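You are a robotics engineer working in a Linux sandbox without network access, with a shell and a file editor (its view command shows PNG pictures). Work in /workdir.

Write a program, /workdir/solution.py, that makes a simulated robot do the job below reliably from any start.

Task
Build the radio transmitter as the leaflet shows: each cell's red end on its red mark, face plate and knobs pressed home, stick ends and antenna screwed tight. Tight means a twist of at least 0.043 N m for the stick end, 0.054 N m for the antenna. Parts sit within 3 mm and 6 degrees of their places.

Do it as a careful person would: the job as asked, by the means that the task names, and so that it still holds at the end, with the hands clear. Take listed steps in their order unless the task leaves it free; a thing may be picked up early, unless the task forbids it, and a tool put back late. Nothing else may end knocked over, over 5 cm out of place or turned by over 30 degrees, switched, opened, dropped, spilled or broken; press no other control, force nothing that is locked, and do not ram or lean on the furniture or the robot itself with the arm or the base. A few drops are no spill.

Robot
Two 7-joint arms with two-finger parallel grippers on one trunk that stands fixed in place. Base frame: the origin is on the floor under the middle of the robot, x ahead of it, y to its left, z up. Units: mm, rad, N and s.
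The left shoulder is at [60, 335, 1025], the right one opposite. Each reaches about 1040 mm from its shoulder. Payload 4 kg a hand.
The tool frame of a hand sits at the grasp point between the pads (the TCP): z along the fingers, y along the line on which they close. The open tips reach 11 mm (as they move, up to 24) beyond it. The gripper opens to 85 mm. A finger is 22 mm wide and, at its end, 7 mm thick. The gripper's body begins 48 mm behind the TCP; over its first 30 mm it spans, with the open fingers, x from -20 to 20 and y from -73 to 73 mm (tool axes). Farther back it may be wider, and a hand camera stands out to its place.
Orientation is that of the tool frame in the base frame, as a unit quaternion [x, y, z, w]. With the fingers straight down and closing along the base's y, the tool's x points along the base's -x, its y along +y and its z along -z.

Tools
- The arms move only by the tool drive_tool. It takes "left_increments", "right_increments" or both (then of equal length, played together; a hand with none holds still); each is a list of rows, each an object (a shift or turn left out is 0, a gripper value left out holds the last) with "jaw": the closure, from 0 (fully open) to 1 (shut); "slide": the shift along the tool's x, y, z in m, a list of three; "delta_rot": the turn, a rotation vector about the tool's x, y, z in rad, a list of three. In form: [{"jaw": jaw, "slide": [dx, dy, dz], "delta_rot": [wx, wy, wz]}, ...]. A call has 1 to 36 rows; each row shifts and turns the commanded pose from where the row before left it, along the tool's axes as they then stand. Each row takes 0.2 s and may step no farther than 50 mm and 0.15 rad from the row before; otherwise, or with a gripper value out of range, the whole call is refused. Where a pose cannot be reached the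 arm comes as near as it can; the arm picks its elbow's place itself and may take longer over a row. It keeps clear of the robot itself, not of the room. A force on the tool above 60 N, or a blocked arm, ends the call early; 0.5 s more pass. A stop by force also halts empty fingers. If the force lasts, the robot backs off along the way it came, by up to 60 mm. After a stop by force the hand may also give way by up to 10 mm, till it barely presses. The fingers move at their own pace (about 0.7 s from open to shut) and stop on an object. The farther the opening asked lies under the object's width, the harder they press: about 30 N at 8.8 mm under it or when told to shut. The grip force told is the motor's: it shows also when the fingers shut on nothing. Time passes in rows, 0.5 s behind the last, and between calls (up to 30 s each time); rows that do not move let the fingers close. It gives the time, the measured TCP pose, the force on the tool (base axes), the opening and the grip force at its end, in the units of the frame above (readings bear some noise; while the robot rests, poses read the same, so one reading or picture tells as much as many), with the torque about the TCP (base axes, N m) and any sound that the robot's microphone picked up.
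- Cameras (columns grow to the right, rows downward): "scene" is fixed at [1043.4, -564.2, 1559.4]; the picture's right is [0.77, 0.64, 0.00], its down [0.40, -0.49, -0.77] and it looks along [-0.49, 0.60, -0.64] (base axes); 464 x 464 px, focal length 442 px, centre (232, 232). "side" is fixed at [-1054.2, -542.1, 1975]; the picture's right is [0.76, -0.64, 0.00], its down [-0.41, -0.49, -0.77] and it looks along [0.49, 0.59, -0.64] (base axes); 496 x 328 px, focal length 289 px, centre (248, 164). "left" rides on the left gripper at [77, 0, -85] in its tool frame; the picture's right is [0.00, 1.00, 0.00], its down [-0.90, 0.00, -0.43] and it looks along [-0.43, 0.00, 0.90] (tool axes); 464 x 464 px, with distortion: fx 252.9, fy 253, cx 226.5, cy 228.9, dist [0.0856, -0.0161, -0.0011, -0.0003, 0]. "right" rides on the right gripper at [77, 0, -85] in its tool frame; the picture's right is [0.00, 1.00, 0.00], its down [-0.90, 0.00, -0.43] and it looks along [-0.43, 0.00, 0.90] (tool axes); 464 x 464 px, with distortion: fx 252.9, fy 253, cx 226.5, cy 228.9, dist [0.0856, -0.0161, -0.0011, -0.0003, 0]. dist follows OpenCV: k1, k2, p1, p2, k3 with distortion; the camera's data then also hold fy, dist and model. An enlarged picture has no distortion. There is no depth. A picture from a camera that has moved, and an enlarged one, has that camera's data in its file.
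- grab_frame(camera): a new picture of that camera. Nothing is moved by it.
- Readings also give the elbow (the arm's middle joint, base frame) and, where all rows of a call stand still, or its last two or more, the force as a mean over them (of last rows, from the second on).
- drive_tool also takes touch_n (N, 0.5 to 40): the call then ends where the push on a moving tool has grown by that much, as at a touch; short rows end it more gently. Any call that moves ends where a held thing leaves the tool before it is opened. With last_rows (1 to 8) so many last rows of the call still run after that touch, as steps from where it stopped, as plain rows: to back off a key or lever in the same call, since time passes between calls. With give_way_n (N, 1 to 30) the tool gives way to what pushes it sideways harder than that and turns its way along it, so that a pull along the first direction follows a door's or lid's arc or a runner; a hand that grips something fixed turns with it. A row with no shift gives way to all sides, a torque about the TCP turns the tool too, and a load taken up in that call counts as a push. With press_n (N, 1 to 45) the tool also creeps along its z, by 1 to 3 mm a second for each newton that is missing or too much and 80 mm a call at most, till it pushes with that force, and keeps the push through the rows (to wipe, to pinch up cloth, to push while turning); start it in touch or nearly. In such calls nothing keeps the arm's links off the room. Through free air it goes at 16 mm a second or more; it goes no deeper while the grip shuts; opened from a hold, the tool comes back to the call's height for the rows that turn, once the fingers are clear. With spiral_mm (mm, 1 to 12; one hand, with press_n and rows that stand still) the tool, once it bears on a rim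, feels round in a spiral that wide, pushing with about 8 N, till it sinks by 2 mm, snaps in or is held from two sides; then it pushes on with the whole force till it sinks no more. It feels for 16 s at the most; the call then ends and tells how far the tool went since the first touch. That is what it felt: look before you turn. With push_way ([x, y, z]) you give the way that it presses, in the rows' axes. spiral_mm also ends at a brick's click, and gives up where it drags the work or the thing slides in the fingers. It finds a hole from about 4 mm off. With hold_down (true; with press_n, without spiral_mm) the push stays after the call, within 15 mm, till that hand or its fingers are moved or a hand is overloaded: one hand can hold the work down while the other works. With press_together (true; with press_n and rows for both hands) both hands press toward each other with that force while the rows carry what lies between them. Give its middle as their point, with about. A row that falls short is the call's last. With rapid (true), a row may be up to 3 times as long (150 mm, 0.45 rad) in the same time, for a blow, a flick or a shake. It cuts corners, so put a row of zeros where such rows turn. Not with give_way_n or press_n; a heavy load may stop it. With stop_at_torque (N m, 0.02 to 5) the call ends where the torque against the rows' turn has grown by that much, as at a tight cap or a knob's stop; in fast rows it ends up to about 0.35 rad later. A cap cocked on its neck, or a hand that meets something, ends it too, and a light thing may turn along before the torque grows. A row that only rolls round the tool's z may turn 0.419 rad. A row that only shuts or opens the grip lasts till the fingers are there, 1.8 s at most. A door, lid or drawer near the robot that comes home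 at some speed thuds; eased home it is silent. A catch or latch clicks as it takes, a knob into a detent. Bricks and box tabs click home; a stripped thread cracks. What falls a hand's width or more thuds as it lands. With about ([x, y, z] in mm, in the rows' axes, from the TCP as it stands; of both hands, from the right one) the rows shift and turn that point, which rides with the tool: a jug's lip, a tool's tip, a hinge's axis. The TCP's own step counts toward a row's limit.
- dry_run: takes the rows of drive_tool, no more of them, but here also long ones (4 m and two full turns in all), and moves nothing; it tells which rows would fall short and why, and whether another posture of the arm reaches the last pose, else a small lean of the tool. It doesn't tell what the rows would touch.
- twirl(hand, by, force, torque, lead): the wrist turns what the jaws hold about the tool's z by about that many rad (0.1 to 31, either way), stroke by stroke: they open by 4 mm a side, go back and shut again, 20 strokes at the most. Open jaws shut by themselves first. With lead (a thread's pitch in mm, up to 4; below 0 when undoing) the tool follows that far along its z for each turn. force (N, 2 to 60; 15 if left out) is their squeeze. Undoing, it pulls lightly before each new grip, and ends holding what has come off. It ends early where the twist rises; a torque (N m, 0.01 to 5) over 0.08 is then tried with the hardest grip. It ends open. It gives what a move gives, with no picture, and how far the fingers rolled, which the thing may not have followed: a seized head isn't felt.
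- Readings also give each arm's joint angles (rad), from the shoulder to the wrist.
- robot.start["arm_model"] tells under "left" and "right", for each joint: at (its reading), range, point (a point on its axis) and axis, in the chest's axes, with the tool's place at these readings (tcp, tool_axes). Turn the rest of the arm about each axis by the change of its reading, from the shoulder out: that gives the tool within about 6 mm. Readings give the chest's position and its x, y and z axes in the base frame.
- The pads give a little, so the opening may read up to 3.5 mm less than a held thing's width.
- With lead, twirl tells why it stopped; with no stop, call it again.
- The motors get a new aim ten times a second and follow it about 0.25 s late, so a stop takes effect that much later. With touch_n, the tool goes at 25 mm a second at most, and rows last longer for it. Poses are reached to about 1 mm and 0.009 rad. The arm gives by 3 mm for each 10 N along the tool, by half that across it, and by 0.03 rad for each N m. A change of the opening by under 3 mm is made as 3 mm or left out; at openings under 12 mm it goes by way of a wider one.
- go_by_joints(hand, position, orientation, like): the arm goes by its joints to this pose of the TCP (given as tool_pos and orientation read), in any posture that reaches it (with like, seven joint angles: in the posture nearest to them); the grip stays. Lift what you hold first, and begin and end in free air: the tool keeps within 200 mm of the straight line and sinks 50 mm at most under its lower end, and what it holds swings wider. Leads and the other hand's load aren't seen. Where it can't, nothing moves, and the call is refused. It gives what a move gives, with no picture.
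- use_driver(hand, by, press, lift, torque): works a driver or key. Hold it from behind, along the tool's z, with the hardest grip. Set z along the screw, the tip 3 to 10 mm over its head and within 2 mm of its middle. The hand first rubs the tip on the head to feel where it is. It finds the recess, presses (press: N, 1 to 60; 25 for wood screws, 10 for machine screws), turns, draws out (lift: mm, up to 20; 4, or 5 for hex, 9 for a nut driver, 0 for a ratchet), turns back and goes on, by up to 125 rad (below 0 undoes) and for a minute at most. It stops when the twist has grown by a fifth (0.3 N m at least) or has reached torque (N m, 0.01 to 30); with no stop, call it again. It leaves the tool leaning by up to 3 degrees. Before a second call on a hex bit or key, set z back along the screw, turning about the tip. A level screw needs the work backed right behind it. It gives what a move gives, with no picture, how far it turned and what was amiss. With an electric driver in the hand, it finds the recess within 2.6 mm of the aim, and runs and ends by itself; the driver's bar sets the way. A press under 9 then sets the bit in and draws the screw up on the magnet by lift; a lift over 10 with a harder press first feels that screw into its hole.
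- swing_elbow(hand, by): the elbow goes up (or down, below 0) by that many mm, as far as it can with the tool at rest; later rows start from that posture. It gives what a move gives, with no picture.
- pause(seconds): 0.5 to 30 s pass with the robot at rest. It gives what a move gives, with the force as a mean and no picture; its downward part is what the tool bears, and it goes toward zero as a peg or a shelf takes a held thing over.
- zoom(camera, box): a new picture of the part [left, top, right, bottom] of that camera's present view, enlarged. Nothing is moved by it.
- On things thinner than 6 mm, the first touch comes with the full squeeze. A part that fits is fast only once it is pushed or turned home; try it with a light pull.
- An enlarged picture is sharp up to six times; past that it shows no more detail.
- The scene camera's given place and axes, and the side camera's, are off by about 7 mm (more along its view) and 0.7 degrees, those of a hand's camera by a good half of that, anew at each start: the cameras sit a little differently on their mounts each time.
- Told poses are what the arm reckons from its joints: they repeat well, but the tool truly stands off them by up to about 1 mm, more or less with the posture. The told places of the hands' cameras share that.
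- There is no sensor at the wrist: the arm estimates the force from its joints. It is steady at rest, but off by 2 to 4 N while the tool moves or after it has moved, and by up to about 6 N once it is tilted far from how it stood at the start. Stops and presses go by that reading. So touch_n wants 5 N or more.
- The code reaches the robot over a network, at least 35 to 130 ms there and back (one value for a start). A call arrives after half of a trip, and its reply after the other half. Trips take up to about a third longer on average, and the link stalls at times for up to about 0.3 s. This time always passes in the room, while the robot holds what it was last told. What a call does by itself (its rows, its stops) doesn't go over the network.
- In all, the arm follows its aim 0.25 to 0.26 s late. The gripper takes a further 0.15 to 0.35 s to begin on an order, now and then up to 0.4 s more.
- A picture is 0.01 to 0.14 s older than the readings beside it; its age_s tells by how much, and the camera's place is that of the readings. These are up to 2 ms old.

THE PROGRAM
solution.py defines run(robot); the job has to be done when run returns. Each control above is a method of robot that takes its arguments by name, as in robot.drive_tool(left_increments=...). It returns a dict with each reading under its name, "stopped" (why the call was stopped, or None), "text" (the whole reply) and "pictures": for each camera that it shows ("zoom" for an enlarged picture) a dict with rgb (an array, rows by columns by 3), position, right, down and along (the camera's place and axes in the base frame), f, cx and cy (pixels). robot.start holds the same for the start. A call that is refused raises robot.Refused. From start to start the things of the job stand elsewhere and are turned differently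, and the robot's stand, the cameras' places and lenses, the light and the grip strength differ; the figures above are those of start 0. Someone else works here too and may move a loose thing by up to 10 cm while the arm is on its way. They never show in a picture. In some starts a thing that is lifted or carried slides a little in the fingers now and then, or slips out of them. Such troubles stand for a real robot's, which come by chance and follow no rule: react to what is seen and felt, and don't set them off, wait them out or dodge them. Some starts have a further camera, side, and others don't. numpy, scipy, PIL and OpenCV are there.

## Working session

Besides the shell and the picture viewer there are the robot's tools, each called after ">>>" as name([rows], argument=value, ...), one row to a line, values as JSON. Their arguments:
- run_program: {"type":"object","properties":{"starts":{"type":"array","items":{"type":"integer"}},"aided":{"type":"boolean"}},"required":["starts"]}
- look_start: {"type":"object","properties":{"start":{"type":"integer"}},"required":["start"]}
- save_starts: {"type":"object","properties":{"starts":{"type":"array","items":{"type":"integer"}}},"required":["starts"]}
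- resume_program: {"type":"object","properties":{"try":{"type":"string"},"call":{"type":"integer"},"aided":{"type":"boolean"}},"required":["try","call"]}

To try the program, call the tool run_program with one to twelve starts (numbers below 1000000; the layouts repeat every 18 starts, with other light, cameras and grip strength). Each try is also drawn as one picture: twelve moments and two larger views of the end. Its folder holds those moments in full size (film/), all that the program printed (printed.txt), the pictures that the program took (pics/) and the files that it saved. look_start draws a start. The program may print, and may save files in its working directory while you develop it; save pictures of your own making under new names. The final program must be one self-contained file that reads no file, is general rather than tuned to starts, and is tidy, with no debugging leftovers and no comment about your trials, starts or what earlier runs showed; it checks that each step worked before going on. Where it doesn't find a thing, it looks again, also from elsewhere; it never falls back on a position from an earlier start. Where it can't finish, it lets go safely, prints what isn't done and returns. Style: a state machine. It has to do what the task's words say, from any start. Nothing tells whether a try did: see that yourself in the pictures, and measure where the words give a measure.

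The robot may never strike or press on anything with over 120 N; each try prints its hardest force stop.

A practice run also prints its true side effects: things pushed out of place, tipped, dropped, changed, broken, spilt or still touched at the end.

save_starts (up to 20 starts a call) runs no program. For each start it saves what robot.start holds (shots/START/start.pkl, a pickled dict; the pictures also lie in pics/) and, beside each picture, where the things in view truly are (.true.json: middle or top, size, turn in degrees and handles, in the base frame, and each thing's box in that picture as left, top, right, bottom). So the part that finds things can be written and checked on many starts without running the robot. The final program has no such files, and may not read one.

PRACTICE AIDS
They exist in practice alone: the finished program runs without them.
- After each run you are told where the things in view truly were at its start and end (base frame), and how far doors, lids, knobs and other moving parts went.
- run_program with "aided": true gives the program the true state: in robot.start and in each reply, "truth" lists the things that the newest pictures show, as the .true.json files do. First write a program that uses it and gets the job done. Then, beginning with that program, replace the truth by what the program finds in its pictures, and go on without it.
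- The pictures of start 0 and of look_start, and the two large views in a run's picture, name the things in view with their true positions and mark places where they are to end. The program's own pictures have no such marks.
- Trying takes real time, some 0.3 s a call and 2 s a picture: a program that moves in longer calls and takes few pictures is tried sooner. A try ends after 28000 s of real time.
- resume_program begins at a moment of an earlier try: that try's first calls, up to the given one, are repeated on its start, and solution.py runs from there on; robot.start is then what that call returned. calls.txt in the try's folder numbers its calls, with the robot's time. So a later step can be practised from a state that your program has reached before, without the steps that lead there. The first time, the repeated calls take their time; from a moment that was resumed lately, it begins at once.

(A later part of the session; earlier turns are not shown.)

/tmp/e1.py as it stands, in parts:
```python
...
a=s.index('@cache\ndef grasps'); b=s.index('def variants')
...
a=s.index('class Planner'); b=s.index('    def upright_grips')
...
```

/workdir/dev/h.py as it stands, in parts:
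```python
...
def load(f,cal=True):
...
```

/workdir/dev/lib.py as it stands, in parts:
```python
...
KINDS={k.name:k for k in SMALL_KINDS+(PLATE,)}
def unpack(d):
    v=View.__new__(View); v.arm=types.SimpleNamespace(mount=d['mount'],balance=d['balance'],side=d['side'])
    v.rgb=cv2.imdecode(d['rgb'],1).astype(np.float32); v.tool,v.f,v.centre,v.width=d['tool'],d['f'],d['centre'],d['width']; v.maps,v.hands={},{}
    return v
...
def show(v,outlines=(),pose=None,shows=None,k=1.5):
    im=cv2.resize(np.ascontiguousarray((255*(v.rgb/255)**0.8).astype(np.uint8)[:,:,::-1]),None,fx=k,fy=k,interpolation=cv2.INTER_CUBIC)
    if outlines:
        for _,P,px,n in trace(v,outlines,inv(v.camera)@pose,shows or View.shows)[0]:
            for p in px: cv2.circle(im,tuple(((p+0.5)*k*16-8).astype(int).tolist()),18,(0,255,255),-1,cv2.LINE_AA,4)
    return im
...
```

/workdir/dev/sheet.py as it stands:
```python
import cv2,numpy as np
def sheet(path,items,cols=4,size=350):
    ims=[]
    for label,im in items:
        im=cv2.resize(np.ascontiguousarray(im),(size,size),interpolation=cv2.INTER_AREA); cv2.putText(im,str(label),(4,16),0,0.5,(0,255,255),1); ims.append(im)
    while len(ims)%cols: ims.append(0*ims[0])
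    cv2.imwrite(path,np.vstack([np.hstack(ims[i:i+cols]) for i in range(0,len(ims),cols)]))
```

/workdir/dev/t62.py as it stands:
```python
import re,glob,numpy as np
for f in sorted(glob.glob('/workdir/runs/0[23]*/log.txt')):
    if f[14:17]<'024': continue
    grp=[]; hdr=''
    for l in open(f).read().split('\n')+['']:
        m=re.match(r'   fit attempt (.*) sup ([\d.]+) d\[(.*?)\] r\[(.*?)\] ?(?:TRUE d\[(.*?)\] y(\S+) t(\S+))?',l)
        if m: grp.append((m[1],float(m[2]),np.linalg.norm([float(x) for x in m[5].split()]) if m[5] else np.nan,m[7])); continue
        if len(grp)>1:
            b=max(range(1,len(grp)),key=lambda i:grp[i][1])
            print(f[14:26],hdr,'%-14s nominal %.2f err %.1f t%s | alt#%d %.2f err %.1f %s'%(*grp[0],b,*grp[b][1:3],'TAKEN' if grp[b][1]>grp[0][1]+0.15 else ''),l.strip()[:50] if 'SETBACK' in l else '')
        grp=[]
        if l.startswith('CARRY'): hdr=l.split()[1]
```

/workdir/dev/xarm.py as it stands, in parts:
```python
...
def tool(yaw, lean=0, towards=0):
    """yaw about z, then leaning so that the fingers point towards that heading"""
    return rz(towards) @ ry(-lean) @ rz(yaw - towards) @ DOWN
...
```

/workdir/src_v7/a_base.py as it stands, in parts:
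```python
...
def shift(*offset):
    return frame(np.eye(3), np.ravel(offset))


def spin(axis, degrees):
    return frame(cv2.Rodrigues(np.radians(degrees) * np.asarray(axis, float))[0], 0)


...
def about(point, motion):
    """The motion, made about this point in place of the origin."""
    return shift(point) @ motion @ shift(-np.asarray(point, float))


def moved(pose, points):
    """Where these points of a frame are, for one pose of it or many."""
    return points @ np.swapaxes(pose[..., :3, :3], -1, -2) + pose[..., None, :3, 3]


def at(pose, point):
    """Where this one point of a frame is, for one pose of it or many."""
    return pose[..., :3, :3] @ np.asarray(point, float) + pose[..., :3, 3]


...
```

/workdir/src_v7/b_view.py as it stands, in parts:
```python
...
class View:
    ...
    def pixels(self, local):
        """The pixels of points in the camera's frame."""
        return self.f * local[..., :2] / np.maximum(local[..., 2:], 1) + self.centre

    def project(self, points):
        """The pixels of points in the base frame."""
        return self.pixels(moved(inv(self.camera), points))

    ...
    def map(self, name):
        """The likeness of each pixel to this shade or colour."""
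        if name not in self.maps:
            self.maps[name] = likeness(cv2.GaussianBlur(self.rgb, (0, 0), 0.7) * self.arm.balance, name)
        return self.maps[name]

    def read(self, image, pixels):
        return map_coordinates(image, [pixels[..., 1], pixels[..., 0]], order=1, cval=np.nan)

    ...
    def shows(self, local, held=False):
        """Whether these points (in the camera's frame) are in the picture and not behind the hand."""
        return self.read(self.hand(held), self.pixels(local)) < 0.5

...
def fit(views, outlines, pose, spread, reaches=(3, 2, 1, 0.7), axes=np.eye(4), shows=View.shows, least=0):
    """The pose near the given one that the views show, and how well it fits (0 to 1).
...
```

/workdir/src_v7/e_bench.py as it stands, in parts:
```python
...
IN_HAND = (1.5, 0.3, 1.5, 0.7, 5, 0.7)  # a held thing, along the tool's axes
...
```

```bash
cd /workdir && cat src/h_job.py
```

```text
# ---------------------------------------------------------------- the job

PATIENCE = 14  # moves and setbacks that one step may take
# spots of the board to look from: first at the bare board, then into the case and off the board too
FIRST_SPOTS = list(zip((-70, -135) * 5, (220, 110, 0, -110, -220, -220, -110, 0, 110, 220)))
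FURTHER_SPOTS = [(x, side * y) for x, side in ((-30, -1), (-200, 1)) for y in (-290, -145, 0, 145, 290)]
SMALL_KINDS = (GIMBAL, ANTENNA, CELL, DISPLAY, RADIO, MENU_KNOB, STICK_END, TRIM_KNOB)


class State(Enum):
    """Each state is the method of Job by the same name, which gives the next state."""
    CALIBRATE = auto()
    CHOOSE = auto()
    SURVEY = auto()
    INSPECT = auto()
    PLAN = auto()
    PICK = auto()
    CARRY = auto()
    SET_DOWN = auto()
    INSERT = auto()
    PRESS = auto()
    SCREW = auto()
    TEST = auto()
    CHECK = auto()
    REVIEW = auto()
    RECOVER = auto()
    FINISH = auto()
    DONE = auto()


@dataclass(eq=False)
class Step:
    """A step of the leaflet: a kind of part, its seat in the case, and how far the work on it has come."""
    kind: Kind
    seat: np.ndarray
    thing: Thing = None
    turns: float = 0.0      # that are left to screw
    fastened: bool = False  # let go in its seat, snapped in or screwed tight
    tries: int = 0

    @property
    def done(self):
        return self.thing is not None and self.thing.fitted


def deviation(thing, seat):
    """How far the thing stands beside and over its seat, and by how many degrees it is turned from it."""
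    kind = thing.kind
    way = thing.middle - at(seat, kind.middle)
    if kind.turns == ROUND:
        angle = angle_between(thing.pose[:3, 2], seat[:3, 2])
    else:
        angle = min(np.degrees(norm(turn_of(inv(pose) @ thing.pose))) for pose in variants(kind, seat))
    return norm(way[:2]), way[2], angle


def frame_size(kind):
    """The side of a picture that shows this kind with some room round it."""
    return 1.3 * kind.size + 45


class Job:
    """The state machine. A setback in any state leads to RECOVER, and too many in one step to FINISH."""

    def __init__(self, robot):
        self.robot, self.crew = robot, Crew(robot)
        self.steps, self.step = [], Step(None, None)
        self.move = self.target = None  # the present move, and where in the case's frame its thing is to go
        self.tried = []                 # grasps that have led nowhere so far
        self.lost = []                  # things that were not where they seemed
        self.reviewed = False

    @property
    def bench(self):
        return self.crew.bench

    @property
    def seat(self):
        return self.bench.case @ self.step.seat

    def planner(self, thing):
        return Planner(self.crew.arms, self.bench, thing)

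    def run(self):
        state = State.CALIBRATE
        while state is not State.DONE:
            try:
                state = getattr(self, state.name.lower())()
            except (Setback, ValueError, self.robot.Refused) as setback:
                print(f'{state.name.lower()}: {setback}')
                self.step.tries += 1
                state = State.RECOVER if self.step.tries <= PATIENCE else State.FINISH

    # ------------------------------------------------------------ finding out

    def calibrate(self):
        """Finds the case and its red marks, and lays down the steps."""
        views = self.crew.calibrate()
        self.steps = [Step(kind, seat) for kind, seat in leaflet(red_ends(views, self.bench.case))]
        return State.CHOOSE

    def choose(self):
        """Takes up the first step that is not done, and a loose part for it."""
        step = next((step for step in self.steps if not step.done), None)
        if step is None:
            return State.FINISH if self.reviewed else State.REVIEW
        if step is not self.step:
            self.step, self.tried = step, []
        if step.thing not in self.bench.things:
            loose = [thing for thing in self.bench.things if thing.kind is step.kind and not thing.fitted]
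            if not loose:
                return State.SURVEY
            step.thing = min(loose, key=lambda thing: norm(thing.middle - self.seat[:3, 3]))
        if step.kind is PLATE and not self.reviewed and deviation(step.thing, self.seat)[0] > 150:
            return State.REVIEW
        return State.INSPECT

    def missing(self, kind):
        """Whether fewer things of this kind are known than the steps need."""
        return sum(step.kind is kind for step in self.steps) > sum(thing.kind is kind for thing in self.bench.things)

    def lose(self, thing):
        """The thing is not where it was, so nothing is known any more of those that lie loose."""
        self.lost.append(thing)
        self.bench.forget_loose()
        raise Setback(f'the {thing.kind.name} is not where it was')

    def survey(self):
        """Looks from one spot after another, till all parts are known."""
        wanted = self.step.kind
        for spot in FIRST_SPOTS + FURTHER_SPOTS:
            if not any(self.missing(step.kind) for step in self.steps):
                break
            view = self.crew.overview(spot)
            if self.missing(PLATE):
                self.find_plate(view)
            for kind in sorted(SMALL_KINDS, key=lambda kind: kind is not wanted):
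                for point in self.bench.leads(view, kind, thorough=spot in FURTHER_SPOTS):
                    if self.missing(kind):
                        self.follow_lead(view.arm, kind, point)
        if self.missing(wanted) and all(thing.fitted for thing in self.bench.things if thing.kind is wanted):
            self.step.tries += 2
            self.bench.forget_loose()
            raise Setback(f'the {wanted.name} is not to be seen')
        return State.CHOOSE

    def find_plate(self, view):
        """Takes note of the plate, if the view shows its window and holes."""
        heights = self.bench.case[2, 3] + np.arange(-12, 49, 12)
        score, pose = max((search(view, PLATE.outlines[1:], height) for height in heights), key=score_of)
        if score > FOUND:
            for degrees in (18, 8):
                starts = [pose] + tilts(Thing(PLATE, pose), degrees)
                fits = (fit([view], PLATE.outlines, start, ASKEW, (6, 4, 3, 2, 1)) for start in starts)
                pose, _ = max(fits, key=support_of)
            self.bench.things.append(Thing(PLATE, pose))

    def follow_lead(self, arm, kind, point):
        """Takes note of a thing of this kind near the point, if a closer look shows one that could be there."""
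        bench = self.bench
        view, floor = arm.picture(point, frame_size(kind)), bench.floor()
        score, thing = bench.recognise([view], kind, point, floor)[0]
        shown = view.shows(moved(inv(view.camera) @ thing.pose, kind.skin)).mean()
        doubt = 0.15 * sum(other.kind is kind and norm(other.middle - thing.middle) < 20 for other in self.lost)
        has_room = bench.clearance(floor, thing.pose, (kind.points + kind.middle) / 2) > -6 \
            and all(norm(thing.middle - other.middle) > 10 for other in bench.things)
        if has_room and score * shown > SURE + min(doubt, 0.3):
            bench.things.append(thing)

    def inspect(self):
        """Has a close look at the step's part."""
        self.examine(self.step.thing)
        return State.PLAN

    def examine(self, thing):
        """Finds just how the thing lies, from two sides, and from more while it may be the other way round."""
        crew = self.crew
        kind, point, floor = thing.kind, thing.middle, self.bench.floor(thing)
        size = frame_size(kind)
        first = crew.look(point, slanted(14), size)
        if first is None:
            self.lose(thing)
        views = [first]
        for others in (np.vstack([slanted(14), slanted(28)]), slanted(42, 16)):
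            others = others[angle_between(others, point - first.camera[:3, 3]) > 25]
            second = crew.look(point, others, size, arms=[first.arm])
            if second:
                views.append(second)
                break
        ways = self.bench.weigh(views, thing, floor)
        if ways[0][0] < CERTAIN:
            fresh = self.bench.recognise(views, kind, point, floor, [ways[0][1].pose])
            ways = fresh if fresh[0][0] > ways[0][0] - 0.1 else ways
        if ways[0][0] < SURE:
            self.lose(thing)
        for facing in [way.pose[:3, :3] @ kind.mark.facing for _, way in ways if kind.mark]:
            if len(ways) > 1 and abs(facing[2]) < 0.7:
                directions = np.vstack([slanted(45, 16), slanted(58, 16)])
                view = crew.look(point, directions[unit(directions) @ facing < -0.6], size, 210, [first.arm])
                if view:
                    views.append(view)
                ways = self.bench.weigh(views, ways[0][1], floor)
        thing.pose = ways[0][1].pose

    def plan(self):
        """Goes on from how the part lies: it is in its seat, on it and to be fastened, or to be moved."""
        step = self.step
        kind, (beside, over, angle) = step.kind, deviation(step.thing, self.seat)
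        in_line = beside < 3.5 and angle < 5
        if in_line and (over < 0.45 * kind.entry if kind.fastening == 'set' else step.fastened and over < 3):
            return self.accept()
        step.tries += 1
        if step.tries > PATIENCE:
            return State.FINISH
        if in_line and over < kind.spare + 0.5 * kind.entry and kind.fastening != 'set':
            return State[kind.fastening.upper()]
        self.move = next_move(self.crew.arms, self.bench, step.thing, self.seat, self.tried)
        if self.move.thing is not step.thing:
            self.examine(self.move.thing)
            self.move = next_move(self.crew.arms, self.bench, step.thing, self.seat, self.tried)
        self.tried.append(self.move.take)
        return State.PICK

    def locate_case(self, view):
        """Follows the case, which may slide a little in its nest; the fitted plate stands for it."""
        crew, bench = self.crew, self.bench
        plate = next((thing for thing in bench.things if thing.kind is PLATE and thing.fitted), None)
        outlines, base = (PLATE.outlines, plate.pose) if plate else (CASE, bench.case)
        load = crew.load and Thing(crew.load.kind, view.tool @ crew.hold)
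        heights = widened(bench.heights([thing for thing in bench.things if thing is not crew.load]), 2)
        pose, support = refit(view, outlines, base, IN_NEST, bench.sight(heights, load))
        if support > 0.45:
            bench.move_case(pose @ inv(base))

    def locate_load(self, view):
        """Finds how the thing sits in the fingers, in which it may have slid or turned."""
        crew = self.crew
        kind, middle = crew.load.kind, at(crew.hold, crew.load.kind.middle)
        murk = cv2.erode(view.map('black'), np.ones((7, 7), np.uint8)) * ('black' in kind.colours)
        good = 0.55 if kind is ANTENNA else SURE  # it hardly stands out from the black fingers

        def shows(_, local):
            return view.shows(local, True) & (view.read(murk, view.pixels(local)) < 0.5)

        def attempt(x, z, turn, least):
            guess = view.tool @ shift(x, 0, z) @ about(middle, spin(Y, turn)) @ crew.hold
            return fit([view], kind.outlines, guess, IN_HAND, axes=view.tool, shows=shows, least=least)

        pose, support = attempt(0, 0, 0, 0)
        if support < good:
            others = (attempt(*slip, 0.4) for slip in product((-5, 0, 5), (0, 5), (-12, 0, 12)))
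            pose, support = max((pose, support + 0.15), *others, key=support_of)
        if support < good - 0.12:
            raise Setback(f'the {kind.name} does not sit in the fingers as it should')
        crew.hold = inv(view.tool) @ pose

    # ------------------------------------------------------------ handling

    def pick(self):
        """Looks once more at the thing, takes it and lifts it."""
        move, crew = self.move, self.crew
        arm, thing, kind = move.arm, move.thing, move.thing.kind
        self.target = inv(self.bench.case) @ move.put @ inv(move.take) @ thing.pose
        if kind is PLATE:
            crew.stand_off(arm, move.put, 80)
            self.locate_case(arm.picture(self.seat[:3, 3], 230))
        crew.stand_off(arm, move.take, 45)
        view = arm.picture(thing.middle, frame_size(kind))
        pose, support = refit(view, kind.outlines, thing.pose, NEARBY, self.bench.sight(self.bench.floor(thing)))
        if support < 0.5:
            self.lose(thing)
        move.take, thing.pose = pose @ inv(thing.pose) @ move.take, pose
        hover, opening = self.planner(thing).hover(pose, move.take, move.width), move.width + 2 * move.gap
        crew.travel(arm, hover, opening)
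        if arm.go(move.take, 4, touch_n=7):
            arm.go(move.take, 2, touch_n=7)
        if arm.pose[2, 3] < move.take[2, 3] + 3.5:
            arm.grip(0)
        if not arm.holds(move.width) or arm.width > opening - 2:
            arm.follow([opening + 3] + line(arm.aim, hover))
            raise Setback(f'the fingers did not close on the {kind.name}')
        error = (inv(arm.pose) @ move.take)[:3, 3]
        crew.load, crew.hold = thing, shift(error * [1, 0, 1]) @ inv(move.take) @ pose
        self.step.fastened = False
        arm.go(hover, 12)
        return State.CARRY

    def put_pose(self):
        """The tool pose that brings the held thing to where it is meant to go."""
        return self.bench.case @ self.target @ inv(self.crew.hold)

    def carry(self):
        """Takes the thing over its place, and corrects for what the camera shows there."""
        move, crew = self.move, self.crew
        arm, kind, planner = move.arm, move.thing.kind, self.planner(move.thing)

        def hover():
            return planner.hover(self.bench.case @ self.target, self.put_pose(), move.width)

        crew.travel(arm, hover())
        for _ in range(4):
            view = arm.picture(at(arm.pose @ crew.hold, kind.middle), max(frame_size(kind), 125))
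            self.locate_load(view)
            if move.to_seat and kind is not PLATE:
                self.locate_case(view)
            move.rise = self.planner(move.thing).rise(self.put_pose(), move.width, 1, kind.drop)
            if move.to_seat and move.rise > kind.drop + 2:
                raise Setback(f'the {kind.name} has slid too far in the fingers')
            change = inv(arm.pose) @ hover()
            arm.go(hover(), 15)
            if norm(change[:3, 3]) < 3.5 and norm(turn_of(change)) < 0.06:
                break
        return State.INSERT if move.to_seat else State.SET_DOWN

    def let_go(self, gap):
        """Opens the fingers by this gap, and lifts them off the thing."""
        crew, move = self.crew, self.move
        arm, thing = move.arm, move.thing
        thing.pose, crew.load = arm.pose @ crew.hold, None
        arm.release(move.width + 2 * gap)
        arm.go(self.planner(thing).hover(thing.pose, arm.aim, move.width), 15)

    def lower(self, tool):
        """Sets the held thing down by feel, at about this tool pose."""
        arm = self.move.arm
        if not arm.go(shift(0, 0, 10) @ tool, 4, touch_n=7):
            arm.go(shift(0, 0, -1) @ tool, 1.5, touch_n=5)
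        self.let_go(self.move.gap)

    def set_down(self):
        """Leaves the thing at its stop on the board."""
        self.lower(self.put_pose())
        self.tried = []
        return State.INSPECT

    def insert(self):
        """Lowers the part into its seat, feels round for that if it bears on a rim, and presses a push fit home."""
        move, arm, kind = self.move, self.move.arm, self.step.kind
        level = shift(0, 0, kind.spare) @ self.put_pose()
        arm.heard, self.reviewed = '', False

        def entered():
            way = (arm.pose - level)[:3, 3]
            return 'snap' in arm.heard or (way[2] < max(0.5 * kind.entry, move.rise + 1.5) and norm(way[:2]) < 6)

        arm.settle(shift(0, 0, kind.entry + 4) @ level)
        arm.go(shift(0, 0, move.rise - 0.5) @ level, 1.5, touch_n=6)
        if not entered():
            arm.press(8)
        if not entered():
            arm.press(12, spiral_mm=4)
        if not arm.holds(move.width):
            raise Setback(f'the {kind.name} has left the fingers')
        if not entered():
            arm.go(shift(0, 0, 15) @ arm.aim, 8)
            raise Setback(f'the {kind.name} does not go in')
        sunk = level[2, 3] + move.rise - arm.pose[2, 3]
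        if move.rise and sunk > 1.2:
            arm.go(shift(0, 0, sunk) @ arm.aim)
        self.step.turns = kind.thread[0]
        if kind.fastening == 'press':
            arm.press_home()
        self.let_go(RELEASE_GAP)
        self.step.fastened = kind.fastening == 'set' or (kind.fastening == 'press' and 'snap' in arm.heard)
        return State.CHECK if self.step.fastened else State[kind.fastening.upper()]

    def press(self):
        """Presses the part home with the shut finger tips."""
        step = self.step
        arm, tool = self.planner(step.thing).push(self.seat)
        self.crew.travel(arm, shift(0, 0, 16) @ tool, 10)
        arm.grip(0)
        arm.heard = ''
        if arm.go(shift(0, 0, -6) @ tool, 2, touch_n=6):
            arm.press_home()
        step.fastened = 'snap' in arm.heard or abs(arm.pose[2, 3] - tool[2, 3]) < 2
        arm.go(shift(0, 0, 25) @ tool, 10)
        if not step.fastened:
            raise Setback(f'the {step.kind.name} does not snap in')
        return State.CHECK

    def screw(self):
        """Turns the part down its thread and somewhat farther; once it is tight, the pads slip on it."""
        arm, tool, angle = self.planner(self.step.thing).stroke(self.seat)
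        self.turn(arm, tool, angle, int(np.ceil((self.step.turns + 0.5) * 360 / angle)))
        return State.TEST

    def turn(self, arm, tool, angle, count):
        """Makes so many clockwise strokes from this tool pose; the first ones press the part onto its thread."""
        step, kind = self.step, self.step.kind
        pitch, width = kind.thread[1], kind.widths[1]
        hover = self.planner(step.thing).hover(shift(0, 0, kind.spare) @ self.seat, tool, width)
        tool = inv(self.seat) @ tool
        self.crew.travel(arm, hover, width + 8)
        self.locate_case(arm.picture(step.thing.middle, 150))
        for stroke in range(count):
            arc = [self.seat @ shift(0, 0, step.turns * pitch) @ spin(Z, -turn) @ tool
                   for turn in np.linspace(0, angle, int(angle / 8) + 2)]
            if stroke == 0 and arm.go(arc[0], 3, touch_n=7) and arm.pose[2, 3] > arc[0][2, 3] + 3:
                raise Setback(f'the fingers do not get round the {kind.name}')
            if stroke < 3 and step.turns:
                arm.follow([arc[0], 0])
                arm.press(4, arc[1:])
            else:
                arm.follow([arc[0], 0] + arc[1:])
            gripped = arm.holds(width)
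            arm.follow([width + 8] + arc[-2::-1])
            if not gripped:
                raise Setback(f'the {kind.name} is not between the fingers')
            step.turns = max(step.turns - angle / 360, 0)
        arm.go(hover, 15)

    def test(self):
        """The part is tight if its flutes stay where they are through a stroke that would put them out of step."""
        step, crew, kind = self.step, self.crew, self.step.kind
        step.thing.pose = self.seat
        arm, tool, angle = self.planner(step.thing).stroke(self.seat)
        pitch, point = 360 / kind.flutes[0], at(self.seat, [0, 0, 10])
        viewpoint = crew.viewpoint(point, np.vstack([slanted(45, 12), slanted(55, 12)]), 190, [arm])
        if viewpoint is None:
            raise Setback(f'the {kind.name} cannot be seen from the side')

        def pattern():
            crew.travel(*viewpoint, OPEN)
            return flute_pattern(arm.picture(point, 70), kind, self.seat)

        before = pattern()
        self.turn(arm, tool, (angle // pitch - 1 / 3) * pitch, 1)
        step.fastened = pattern() @ before > 0.3
        if not step.fastened:
            step.turns = 1.0
            raise Setback(f'the {kind.name} is not tight yet')
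        return State.CHECK

    # ------------------------------------------------------------ making sure

    def seated(self, view, step):
        """Whether the picture shows the step's part in its seat, the right way round."""
        kind, seat, shows = step.kind, self.bench.case @ step.seat, self.bench.sight(self.bench.floor(step.thing))
        pose, support = refit(view, kind.outlines, seat, IN_SEAT, shows)
        beside, over, angle = deviation(Thing(kind, pose), seat)
        if support <= 0.5 or np.hypot(beside, over) >= 3 or angle >= 5 or mark_evidence([view], Thing(kind, pose)) < 0:
            return False
        twins = (pose @ about(kind.middle, twin) for twin in kind.twins)
        return all(support_of(fit([view], kind.outlines, twin, IN_SEAT, shows=shows)) < support + 0.15
                   for twin in twins)

    def accept(self):
        """Counts the step as done."""
        self.step.thing.pose, self.step.thing.fitted = self.seat, True
        return State.CHOOSE

    def check(self):
        """Looks whether the part sits in its place now that the hand is clear of it."""
        kind = self.step.kind
        self.step.thing.pose = self.seat
        view = self.crew.look(self.step.thing.middle, slanted(25), frame_size(kind), 210, [self.crew.busy])
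        if view is None or not self.seated(view, self.step):
            raise Setback(f'the {kind.name} does not seem to be in its place')
        return self.accept()

    def review(self):
        """Looks over the inner parts before the plate hides them, and over the outer ones at the end."""
        self.reviewed = True
        plate = next(i for i, step in enumerate(self.steps) if step.kind is PLATE)
        view = self.crew.look(at(self.bench.case, [0, 0, 25]), slanted(12), 240, 300)
        if view:
            self.locate_case(view)
            steps = self.steps[plate:] if self.steps[plate].done else self.steps[:plate]
            for step in [step for step in steps if not self.seated(view, step)]:
                step.thing.fitted = False
        return State.CHOOSE

    def recover(self):
        """Puts back what the hand still holds, and takes the step up again."""
        crew, move = self.crew, self.move
        if crew.load:
            move.arm.grip(0)
            if not move.arm.holds(move.width):
                crew.load = None
                self.lose(move.thing)
            crew.travel(move.arm, self.planner(move.thing).hover(move.thing.pose, move.take, move.width))
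            self.lower(move.take)
        return State.SURVEY if self.steps else State.CALIBRATE

    def finish(self):
        """Lets go of all, clears the hands away, and tells what is not done."""
        crew = self.crew
        for action in (self.recover, crew.put_down, crew.withdraw):
            try:
                action()
            except (Setback, ValueError, self.robot.Refused) as setback:
                print(f'finish: {setback}')
        undone = [step.kind.name for step in self.steps if not step.done] if self.steps else ['all parts']
        print('Not fitted: ' + ', '.join(undone) if undone else 'The transmitter is built.')
        return State.DONE


def run(robot):
    Job(robot).run()
```

```bash
cd /workdir && cat > dev/t63.py <<'EOF'
exec(open('/workdir/dev/lib.py').read())
name=sys.argv[1]
E=[e for e in pickle.load(open('/workdir/bench/load.pkl','rb')) if e['kind']==name]
rows=[]
for e in E:
    v=unpack(e['view']); k=KINDS[name]; pose=v.tool@e['hold']
    murk = cv2.erode(v.map('black'), np.ones((7, 7), np.uint8))*('black' in k.colours)
    sh=lambda _,local: v.shows(local, True) & (v.read(murk, v.pixels(local)) < 0.5)
    p,s=fit([v],k.outlines,pose,IN_HAND,axes=v.tool,shows=sh)
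    im=show(v,k.outlines,p,sh,3); c=((v.project(at(p,k.middle)[None])[0]+.5)*3).astype(int); h=int(sys.argv[2])
    crop=im[max(c[1]-h,0):max(c[1]+h,0),max(c[0]-h,0):max(c[0]+h,0)]
    if crop.size==0: continue
    rows.append((s,'%s %d %.2f'%(e['run'][:3]+e['run'][9:],e['call'],s),crop))
rows.sort(key=lambda r:r[0]); print(len(rows),np.percentile([r[0] for r in rows],[5,25,50,75,95]))
sheet('/workdir/v/a.png',[r[1:] for r in rows[:16]+rows[-4:]],5,300)
EOF
python dev/t63.py "stick end" 180; python dev/t62.py | tail -70; grep -n "STICK_END =" -B12 -A32 src/c_product.py; grep -n "^SURE\|^CERTAIN\|^IN_HAND\|SURE," src/*.py
```

```text
130 [0.61 0.72 0.82 0.93 1.  ]
024_start68/ #128 cell           nominal 0.70 err 1.8 t11 | alt#8 0.70 err 1.8  
024_start68/ #322 stick end      nominal 0.69 err 3.1 t86 | alt#10 0.98 err 5.4 TAKEN 
024_start68/ #535 antenna        nominal 0.41 err 1.4 t0 | alt#2 0.55 err 4.8  
024_start69/ #343 stick end      nominal 0.00 err 197.8 t87 | alt#1 0.00 err 200.8  SETBACK the stick end does not sit in the fingers 
024_start69/ #405 stick end      nominal 0.64 err 0.6 t89 | alt#15 0.76 err 3.8  
024_start71/ #264 stick end      nominal 0.62 err 1.5 t2 | alt#12 0.73 err 3.6  
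024_start71/ #509 antenna        nominal 0.56 err 0.7 t1 | alt#8 0.56 err 0.7  
025_start77/ #177 cell           nominal 0.63 err 1.6 t10 | alt#9 0.67 err 4.2  
025_start80/ #349 stick end      nominal 0.52 err 1.8 t87 | alt#8 0.52 err 1.8  
025_start80/ #368 stick end      nominal 0.62 err 0.3 t2 | alt#7 0.69 err 0.9  
025_start81/ #250 stick end      nominal 0.56 err 1.2 t87 | alt#1 0.63 err 2.8  
025_start84/ #271 stick end      nominal 0.62 err 2.0 t2 | alt#6 0.81 err 7.8 TAKEN 
025_start84/ #302 stick end      nominal 0.66 err 0.9 t3 | alt#9 0.89 err 2.3 TAKEN 
025_start84/ #413 stick end      nominal 0.69 err 1.2 t1 | alt#7 0.74 err 1.6  
025_start85/ #108 stick gimbal   nominal 0.46 err 9.3 t12 | alt#11 0.96 err 0.9 TAKEN 
025_start85/ #149 cell           nominal 0.66 err 1.5 t11 | alt#9 0.69 err 2.8  
025_start87/ #347 stick end      nominal 0.60 err 1.6 t1 | alt#5 0.63 err 6.6  
025_start88/ #372 stick end      nominal 0.63 err 0.8 t87 | alt#7 0.68 err 1.9  
025_start88/ #477 stick end      nominal 0.65 err 1.4 t1 | alt#8 0.65 err 1.4  
026_start91/ #145 radio module   nominal 0.68 err 0.7 t90 | alt#8 0.68 err 0.7  
026_start91/ #305 cell           nominal 0.65 err 1.6 t60 | alt#5 0.79 err 3.2  
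026_start91/ #323 cell           nominal 0.67 err 2.1 t54 | alt#8 0.67 err 2.1  
026_start94/ #764 stick end      nominal 0.63 err 0.7 t1 | alt#12 0.71 err 4.0  
027_start92/ #601 stick gimbal   nominal 0.69 err 1.9 t5 | alt#7 0.76 err 0.7  
027_start97/ #397 cell           nominal 0.66 err 3.2 t31 | alt#8 0.66 err 3.2  
027_start97/ #819 stick end      nominal 0.61 err 1.2 t100 | alt#7 0.62 err 1.0  
027_start99/ #317 stick gimbal   nominal 0.35 err 12.1 t10 | alt#12 0.52 err 7.5 TAKEN SETBACK the stick gimbal does not sit in the finge
028_start100 #597 cell           nominal 0.68 err 1.2 t1 | alt#8 0.68 err 1.2  
028_start100 #815 stick end      nominal 0.62 err 1.3 t85 | alt#1 0.74 err 4.3  
028_start100 #951 stick end      nominal 0.65 err 2.1 t86 | alt#1 0.65 err 2.1  
028_start100 #1293 antenna        nominal 0.51 err 1.1 t0 | alt#13 0.75 err 5.3 TAKEN 
028_start100 #1293 antenna        nominal 0.00 err 4.8 t8 | alt#5 0.85 err 4.2 TAKEN 
028_start101 #288 cell           nominal 0.60 err 3.2 t11 | alt#9 0.61 err 3.4  
028_start101 #504 stick end      nominal 0.64 err 2.3 t91 | alt#9 0.77 err 3.0  
028_start101 #525 stick end      nominal 0.67 err 1.4 t2 | alt#2 0.90 err 3.9 TAKEN 
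028_start102 #206 cell           nominal 0.67 err 0.9 t11 | alt#8 0.67 err 0.9  
028_start103 #573 stick end      nominal 0.69 err 0.4 t1 | alt#8 0.69 err 0.4  
028_start104 #244 cell           nominal 0.69 err 1.9 t70 | alt#2 0.70 err 4.3  
028_start105 #199 stick gimbal   nominal 0.46 err 4.6 t11 | alt#10 0.92 err 2.9 TAKEN 
028_start105 #398 cell           nominal 0.67 err 2.3 t13 | alt#8 0.67 err 2.3  
028_start105 #485 cell           nominal 0.67 err 1.0 t103 | alt#7 0.69 err 1.2  
028_start105 #771 stick end      nominal 0.69 err 1.1 t1 | alt#13 0.80 err 1.8  
028_start105 #1074 antenna        nominal 0.52 err 1.0 t0 | alt#8 0.52 err 1.0  
029_start106 #257 stick end      nominal 0.56 err nan tNone | alt#9 0.63 err nan  
029_start106 #366 stick end      nominal 0.56 err nan tNone | alt#7 0.57 err nan  
029_start107 #178 cell           nominal 0.65 err nan tNone | alt#5 0.70 err nan  
029_start107 #270 stick end      nominal 0.43 err nan tNone | alt#12 0.57 err nan  
029_start108 #159 cell           nominal 0.70 err nan tNone | alt#8 0.70 err nan  
029_start108 #358 stick end      nominal 0.65 err nan tNone | alt#7 0.79 err nan  
029_start108 #383 stick end      nominal 0.64 err nan tNone | alt#8 0.64 err nan  
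029_start108 #383 stick end      nominal 0.70 err nan tNone | alt#8 0.70 err nan  
029_start110 #157 cell           nominal 0.67 err nan tNone | alt#8 0.67 err nan  
029_start110 #389 stick end      nominal 0.63 err nan tNone | alt#7 0.63 err nan  
029_start111 #140 stick gimbal   nominal 0.54 err nan tNone | alt#10 0.96 err nan TAKEN 
029_start111 #191 cell           nominal 0.64 err nan tNone | alt#14 0.68 err nan  
029_start111 #191 cell           nominal 0.60 err nan tNone | alt#9 0.64 err nan  
029_start111 #279 cell           nominal 0.69 err nan tNone | alt#7 0.71 err nan  
029_start111 #626 antenna        nominal 0.50 err nan tNone | alt#1 0.59 err nan  
029_start112 #140 cell           nominal 0.63 err nan tNone | alt#8 0.63 err nan  
029_start112 #246 stick end      nominal 0.62 err nan tNone | alt#6 0.74 err nan  
029_start112 #370 stick end      nominal 0.67 err nan tNone | alt#7 0.70 err nan  
029_start113 #299 stick end      nominal 0.56 err nan tNone | alt#6 0.60 err nan  
029_start115 #348 stick end      nominal 0.59 err nan tNone | alt#11 0.71 err nan  
033_start128 #163 cell           nominal 0.67 err 0.6 t9 | alt#8 0.67 err 0.6  
033_start128 #395 stick end      nominal 0.60 err 0.8 t1 | alt#8 0.60 err 0.8  
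033_start128 #395 stick end      nominal 0.65 err 0.9 t3 | alt#8 0.65 err 0.9  
033_start131 #562 antenna        nominal 0.50 err 1.6 t1 | alt#4 0.67 err 8.7 TAKEN 
033_start133 #160 cell           nominal 0.67 err 1.9 t11 | alt#8 0.67 err 1.9  
033_start133 #212 cell           nominal 0.65 err 1.0 t166 | alt#7 0.65 err 1.2  
033_start133 #326 stick end      nominal 0.66 err 1.3 t0 | alt#12 0.73 err 4.0  
src/e_bench.py:16:IN_HAND = (1.5, 0.3, 1.5, 0.7, 5, 0.7)  # a held thing, along the tool's axes
src/e_bench.py:21:CERTAIN, SURE, FOUND = 1.06, 0.7, 0.5  # the least scores of a flawless fit, of a good one, and of a search
```

View /workdir/v/a.png

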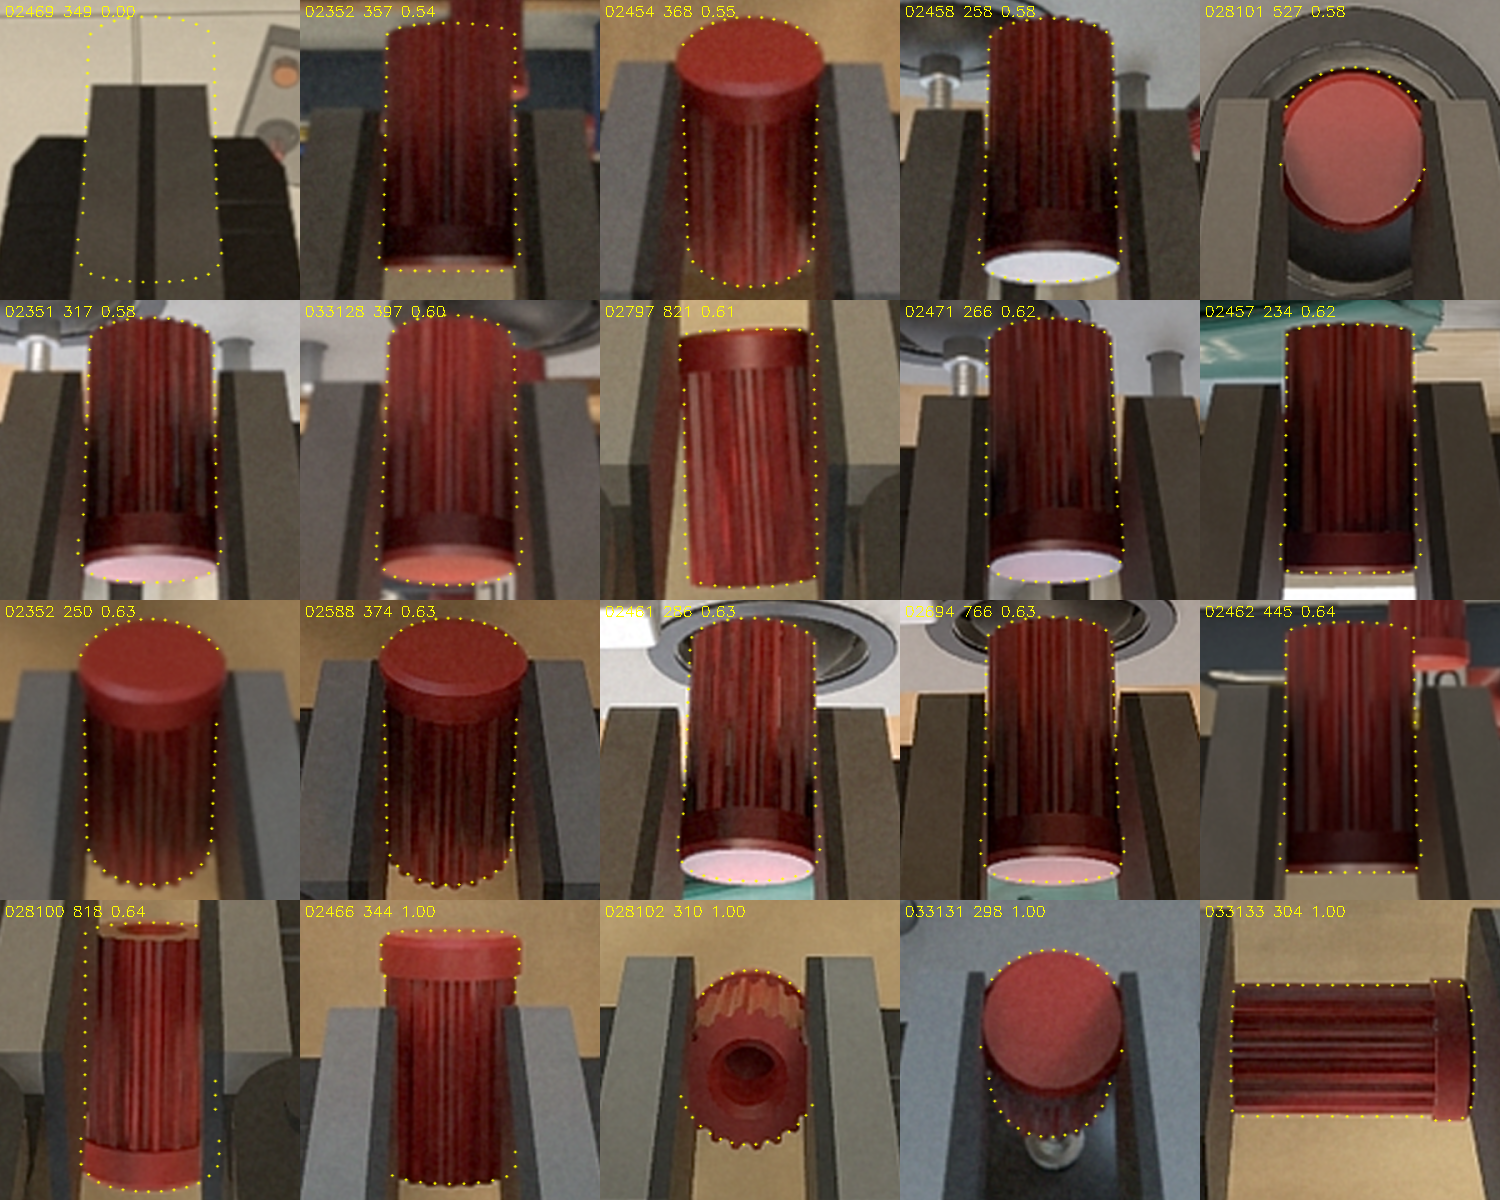

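```bash
cd /workdir && cat > dev/t64.py <<'EOF'
# all attempts of locate_load, on the saved views as they were and with a made-up slip
exec(open('/workdir/dev/lib.py').read())
name=sys.argv[1]; rng=np.random.default_rng(1)
E=[e for e in pickle.load(open('/workdir/bench/load.pkl','rb')) if e['kind']==name]
out=[]
for e in E:
    v=unpack(e['view']); k=KINDS[name]
    if v.width<5: continue
    murk = cv2.erode(v.map('black'), np.ones((7, 7), np.uint8))*('black' in k.colours)
    sh=lambda _,local: v.shows(local, True) & (v.read(murk, v.pixels(local)) < 0.5)
    ends=np.array([[0,0,k.points[:,2].min()],[0,0,k.points[:,2].max()]])
    ref=None
    for trial in range(2):
        s=(0,0,0) if trial==0 else (rng.uniform(-5,5),rng.uniform(0,5),rng.uniform(-12,12))
        base=e['hold'] if trial==0 else inv(v.tool)@ref
        hold=about(at(base,k.middle),spin(Y,-s[2]))@base; hold=shift(-s[0],0,-s[1])@hold
        mid=at(hold,k.middle)
        def attempt(x,z,turn,least):
            return fit([v],k.outlines,v.tool@shift(x,0,z)@about(mid,spin(Y,turn))@hold,IN_HAND,axes=v.tool,shows=sh,least=least)
        res=[attempt(0,0,0,0)]
        if ref is None: ref=res[0][0]
        if res[0][1]<0.7: res+=[attempt(*q,0.4) for q in product((-5,0,5),(0,5),(-12,0,12))]
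        def err(p):
            d=moved(inv(ref)@p,ends)-ends
            return norm(d[0,:2]),abs(d[0,2])
        out.append(dict(run=e['run'],call=e['call'],slip=trial,res=[(s_,*err(p)) for p,s_ in res]))
pickle.dump(out,open('/workdir/bench/t64_%s.pkl'%name.replace(' ','_'),'wb'))
EOF
export OMP_NUM_THREADS=1 OPENBLAS_NUM_THREADS=1; time (python dev/t64.py "stick end" & python dev/t64.py antenna; wait)
cat > dev/t65.py <<'EOF'
import pickle,numpy as np
for name in('stick_end','antenna'):
    D=pickle.load(open('/workdir/bench/t64_%s.pkl'%name,'rb'))
    print(name,len(D)//2)
    for good,margin,least in[(0.7,.15,.43),(0.55,.15,.28),(0.7,.25,.4),(0.7,.3,.4),(0.55,.3,.4),(0.55,.25,.4),(0.5,.3,.35),(0.45,.3,.35),(0.45,.15,.35)]:
        line='  good %.2f margin %.2f least %.2f:'%(good,margin,least)
        for slip in(0,1):
            ok=side=along=rej=0
            for d in D:
                if d['slip']!=slip: continue
                r=d['res'][0]
                if r[0]<good:
                    a=max(d['res'][1:])
                    if a[0]>r[0]+margin: r=a
                if r[0]<least: rej+=1
                elif r[1]>2: side+=1
                elif r[2]>2: along+=1
                else: ok+=1
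            line+='  | %s ok %3d beside %2d along %2d refused %2d'%('slip' if slip else 'real',ok,side,along,rej)
        print(line)
EOF
python dev/t65.py
```

```text
stick_end 132
  good 0.70 margin 0.15 least 0.43:  | real ok 126 beside  2 along  1 refused  3  | slip ok  74 beside 27 along 28 refused  3
  good 0.55 margin 0.15 least 0.28:  | real ok 129 beside  0 along  0 refused  3  | slip ok  76 beside 25 along 28 refused  3
  good 0.70 margin 0.25 least 0.40:  | real ok 126 beside  2 along  1 refused  3  | slip ok  75 beside 27 along 27 refused  3
  good 0.70 margin 0.30 least 0.40:  | real ok 129 beside  0 along  0 refused  3  | slip ok  76 beside 26 along 26 refused  4
  good 0.55 margin 0.30 least 0.40:  | real ok 129 beside  0 along  0 refused  3  | slip ok  75 beside 26 along 27 refused  4
  good 0.55 margin 0.25 least 0.40:  | real ok 129 beside  0 along  0 refused  3  | slip ok  75 beside 26 along 28 refused  3
  good 0.50 margin 0.30 least 0.35:  | real ok 129 beside  0 along  0 refused  3  | slip ok  76 beside 26 along 27 refused  3
  good 0.45 margin 0.30 least 0.35:  | real ok 129 beside  0 along  0 refused  3  | slip ok  76 beside 27 along 26 refused  3
  good 0.45 margin 0.15 least 0.35:  | real ok 129 beside  0 along  0 refused  3  | slip ok  76 beside 26 along 27 refused  3
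antenna 38
  good 0.70 margin 0.15 least 0.43:  | real ok  36 beside  1 along  1 refused  0  | slip ok   9 beside  8 along 21 refused  0
  good 0.55 margin 0.15 least 0.28:  | real ok  36 beside  1 along  1 refused  0  | slip ok   9 beside  8 along 21 refused  0
  good 0.70 margin 0.25 least 0.40:  | real ok  38 beside  0 along  0 refused  0  | slip ok  10 beside  6 along 17 refused  5
  good 0.70 margin 0.30 least 0.40:  | real ok  38 beside  0 along  0 refused  0  | slip ok  10 beside  6 along 17 refused  5
  good 0.55 margin 0.30 least 0.40:  | real ok  38 beside  0 along  0 refused  0  | slip ok  10 beside  5 along 18 refused  5
  good 0.55 margin 0.25 least 0.40:  | real ok  38 beside  0 along  0 refused  0  | slip ok  10 beside  5 along 18 refused  5
  good 0.50 margin 0.30 least 0.35:  | real ok  38 beside  0 along  0 refused  0  | slip ok  11 beside  6 along 18 refused  3
  good 0.45 margin 0.30 least 0.35:  | real ok  38 beside  0 along  0 refused  0  | slip ok  11 beside  6 along 18 refused  3
  good 0.45 margin 0.15 least 0.35:  | real ok  38 beside  0 along  0 refused  0  | slip ok  10 beside  8 along 20 refused  0
real	0m12.766s
user	0m17.900s
sys	0m0.360s
```

```bash
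cd /workdir && export OMP_NUM_THREADS=1 OPENBLAS_NUM_THREADS=1; python - <<'EOF'
import pickle,collections
print(collections.Counter(e['kind'] for e in pickle.load(open('/workdir/bench/load.pkl','rb'))))
EOF
( for k in "stick gimbal" "cell" "radio module"; do python dev/t64.py "$k"; done ) & ( for k in "display" "menu knob" "trim knob" "face plate"; do python dev/t64.py "$k"; done ); wait
sed -i "s/for name in('stick_end','antenna'):/import glob\nfor name in[f.split('t64_')[1][:-4] for f in sorted(glob.glob('\/workdir\/bench\/t64_*.pkl'))]:/; s/in\[(0.7,.15,.43).*\]:/in[(0.7,.15,.43),(0.7,.3,.43),(0.7,.3,.3)]:/" dev/t65.py; python dev/t65.py
```

```text
Counter({'stick end': 132, 'stick gimbal': 126, 'trim knob': 95, 'cell': 92, 'radio module': 53, 'display module': 51, 'antenna': 38, 'menu knob': 37, 'face plate': 32})
antenna 38
  good 0.70 margin 0.15 least 0.43:  | real ok  36 beside  1 along  1 refused  0  | slip ok   9 beside  8 along 21 refused  0
  good 0.70 margin 0.30 least 0.43:  | real ok  38 beside  0 along  0 refused  0  | slip ok  10 beside  6 along 16 refused  6
  good 0.70 margin 0.30 least 0.30:  | real ok  38 beside  0 along  0 refused  0  | slip ok  12 beside  9 along 17 refused  0
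cell 92
  good 0.70 margin 0.15 least 0.43:  | real ok  91 beside  0 along  0 refused  1  | slip ok  40 beside 48 along  3 refused  1
  good 0.70 margin 0.30 least 0.43:  | real ok  91 beside  0 along  0 refused  1  | slip ok  33 beside 50 along  8 refused  1
  good 0.70 margin 0.30 least 0.30:  | real ok  91 beside  0 along  0 refused  1  | slip ok  33 beside 50 along  8 refused  1
display 0
  good 0.70 margin 0.15 least 0.43:  | real ok   0 beside  0 along  0 refused  0  | slip ok   0 beside  0 along  0 refused  0
  good 0.70 margin 0.30 least 0.43:  | real ok   0 beside  0 along  0 refused  0  | slip ok   0 beside  0 along  0 refused  0
  good 0.70 margin 0.30 least 0.30:  | real ok   0 beside  0 along  0 refused  0  | slip ok   0 beside  0 along  0 refused  0
face_plate 32
  good 0.70 margin 0.15 least 0.43:  | real ok  32 beside  0 along  0 refused  0  | slip ok  32 beside  0 along  0 refused  0
  good 0.70 margin 0.30 least 0.43:  | real ok  32 beside  0 along  0 refused  0  | slip ok  32 beside  0 along  0 refused  0
  good 0.70 margin 0.30 least 0.30:  | real ok  32 beside  0 along  0 refused  0  | slip ok  32 beside  0 along  0 refused  0
menu_knob 37
  good 0.70 margin 0.15 least 0.43:  | real ok  37 beside  0 along  0 refused  0  | slip ok  26 beside  5 along  6 refused  0
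  good 0.70 margin 0.30 least 0.43:  | real ok  37 beside  0 along  0 refused  0  | slip ok  26 beside  5 along  6 refused  0
  good 0.70 margin 0.30 least 0.30:  | real ok  37 beside  0 along  0 refused  0  | slip ok  26 beside  5 along  6 refused  0
radio_module 53
  good 0.70 margin 0.15 least 0.43:  | real ok  53 beside  0 along  0 refused  0  | slip ok  51 beside  2 along  0 refused  0
  good 0.70 margin 0.30 least 0.43:  | real ok  53 beside  0 along  0 refused  0  | slip ok  51 beside  2 along  0 refused  0
  good 0.70 margin 0.30 least 0.30:  | real ok  53 beside  0 along  0 refused  0  | slip ok  51 beside  2 along  0 refused  0
stick_end 132
  good 0.70 margin 0.15 least 0.43:  | real ok 126 beside  2 along  1 refused  3  | slip ok  74 beside 27 along 28 refused  3
  good 0.70 margin 0.30 least 0.43:  | real ok 129 beside  0 along  0 refused  3  | slip ok  76 beside 26 along 26 refused  4
  good 0.70 margin 0.30 least 0.30:  | real ok 129 beside  0 along  0 refused  3  | slip ok  77 beside 26 along 26 refused  3
stick_gimbal 126
  good 0.70 margin 0.15 least 0.43:  | real ok 115 beside  3 along  1 refused  7  | slip ok 110 beside  7 along  1 refused  8
  good 0.70 margin 0.30 least 0.43:  | real ok 115 beside  2 along  1 refused  8  | slip ok 107 beside  9 along  2 refused  8
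  good 0.70 margin 0.30 least 0.30:  | real ok 116 beside  2 along  1 refused  7  | slip ok 108 beside  9 along  2 refused  7
trim_knob 95
  good 0.70 margin 0.15 least 0.43:  | real ok  94 beside  0 along  1 refused  0  | slip ok  39 beside 27 along 29 refused  0
  good 0.70 margin 0.30 least 0.43:  | real ok  95 beside  0 along  0 refused  0  | slip ok  37 beside 27 along 31 refused  0
  good 0.70 margin 0.30 least 0.30:  | real ok  95 beside  0 along  0 refused  0  | slip ok  37 beside 27 along 31 refused  0
```

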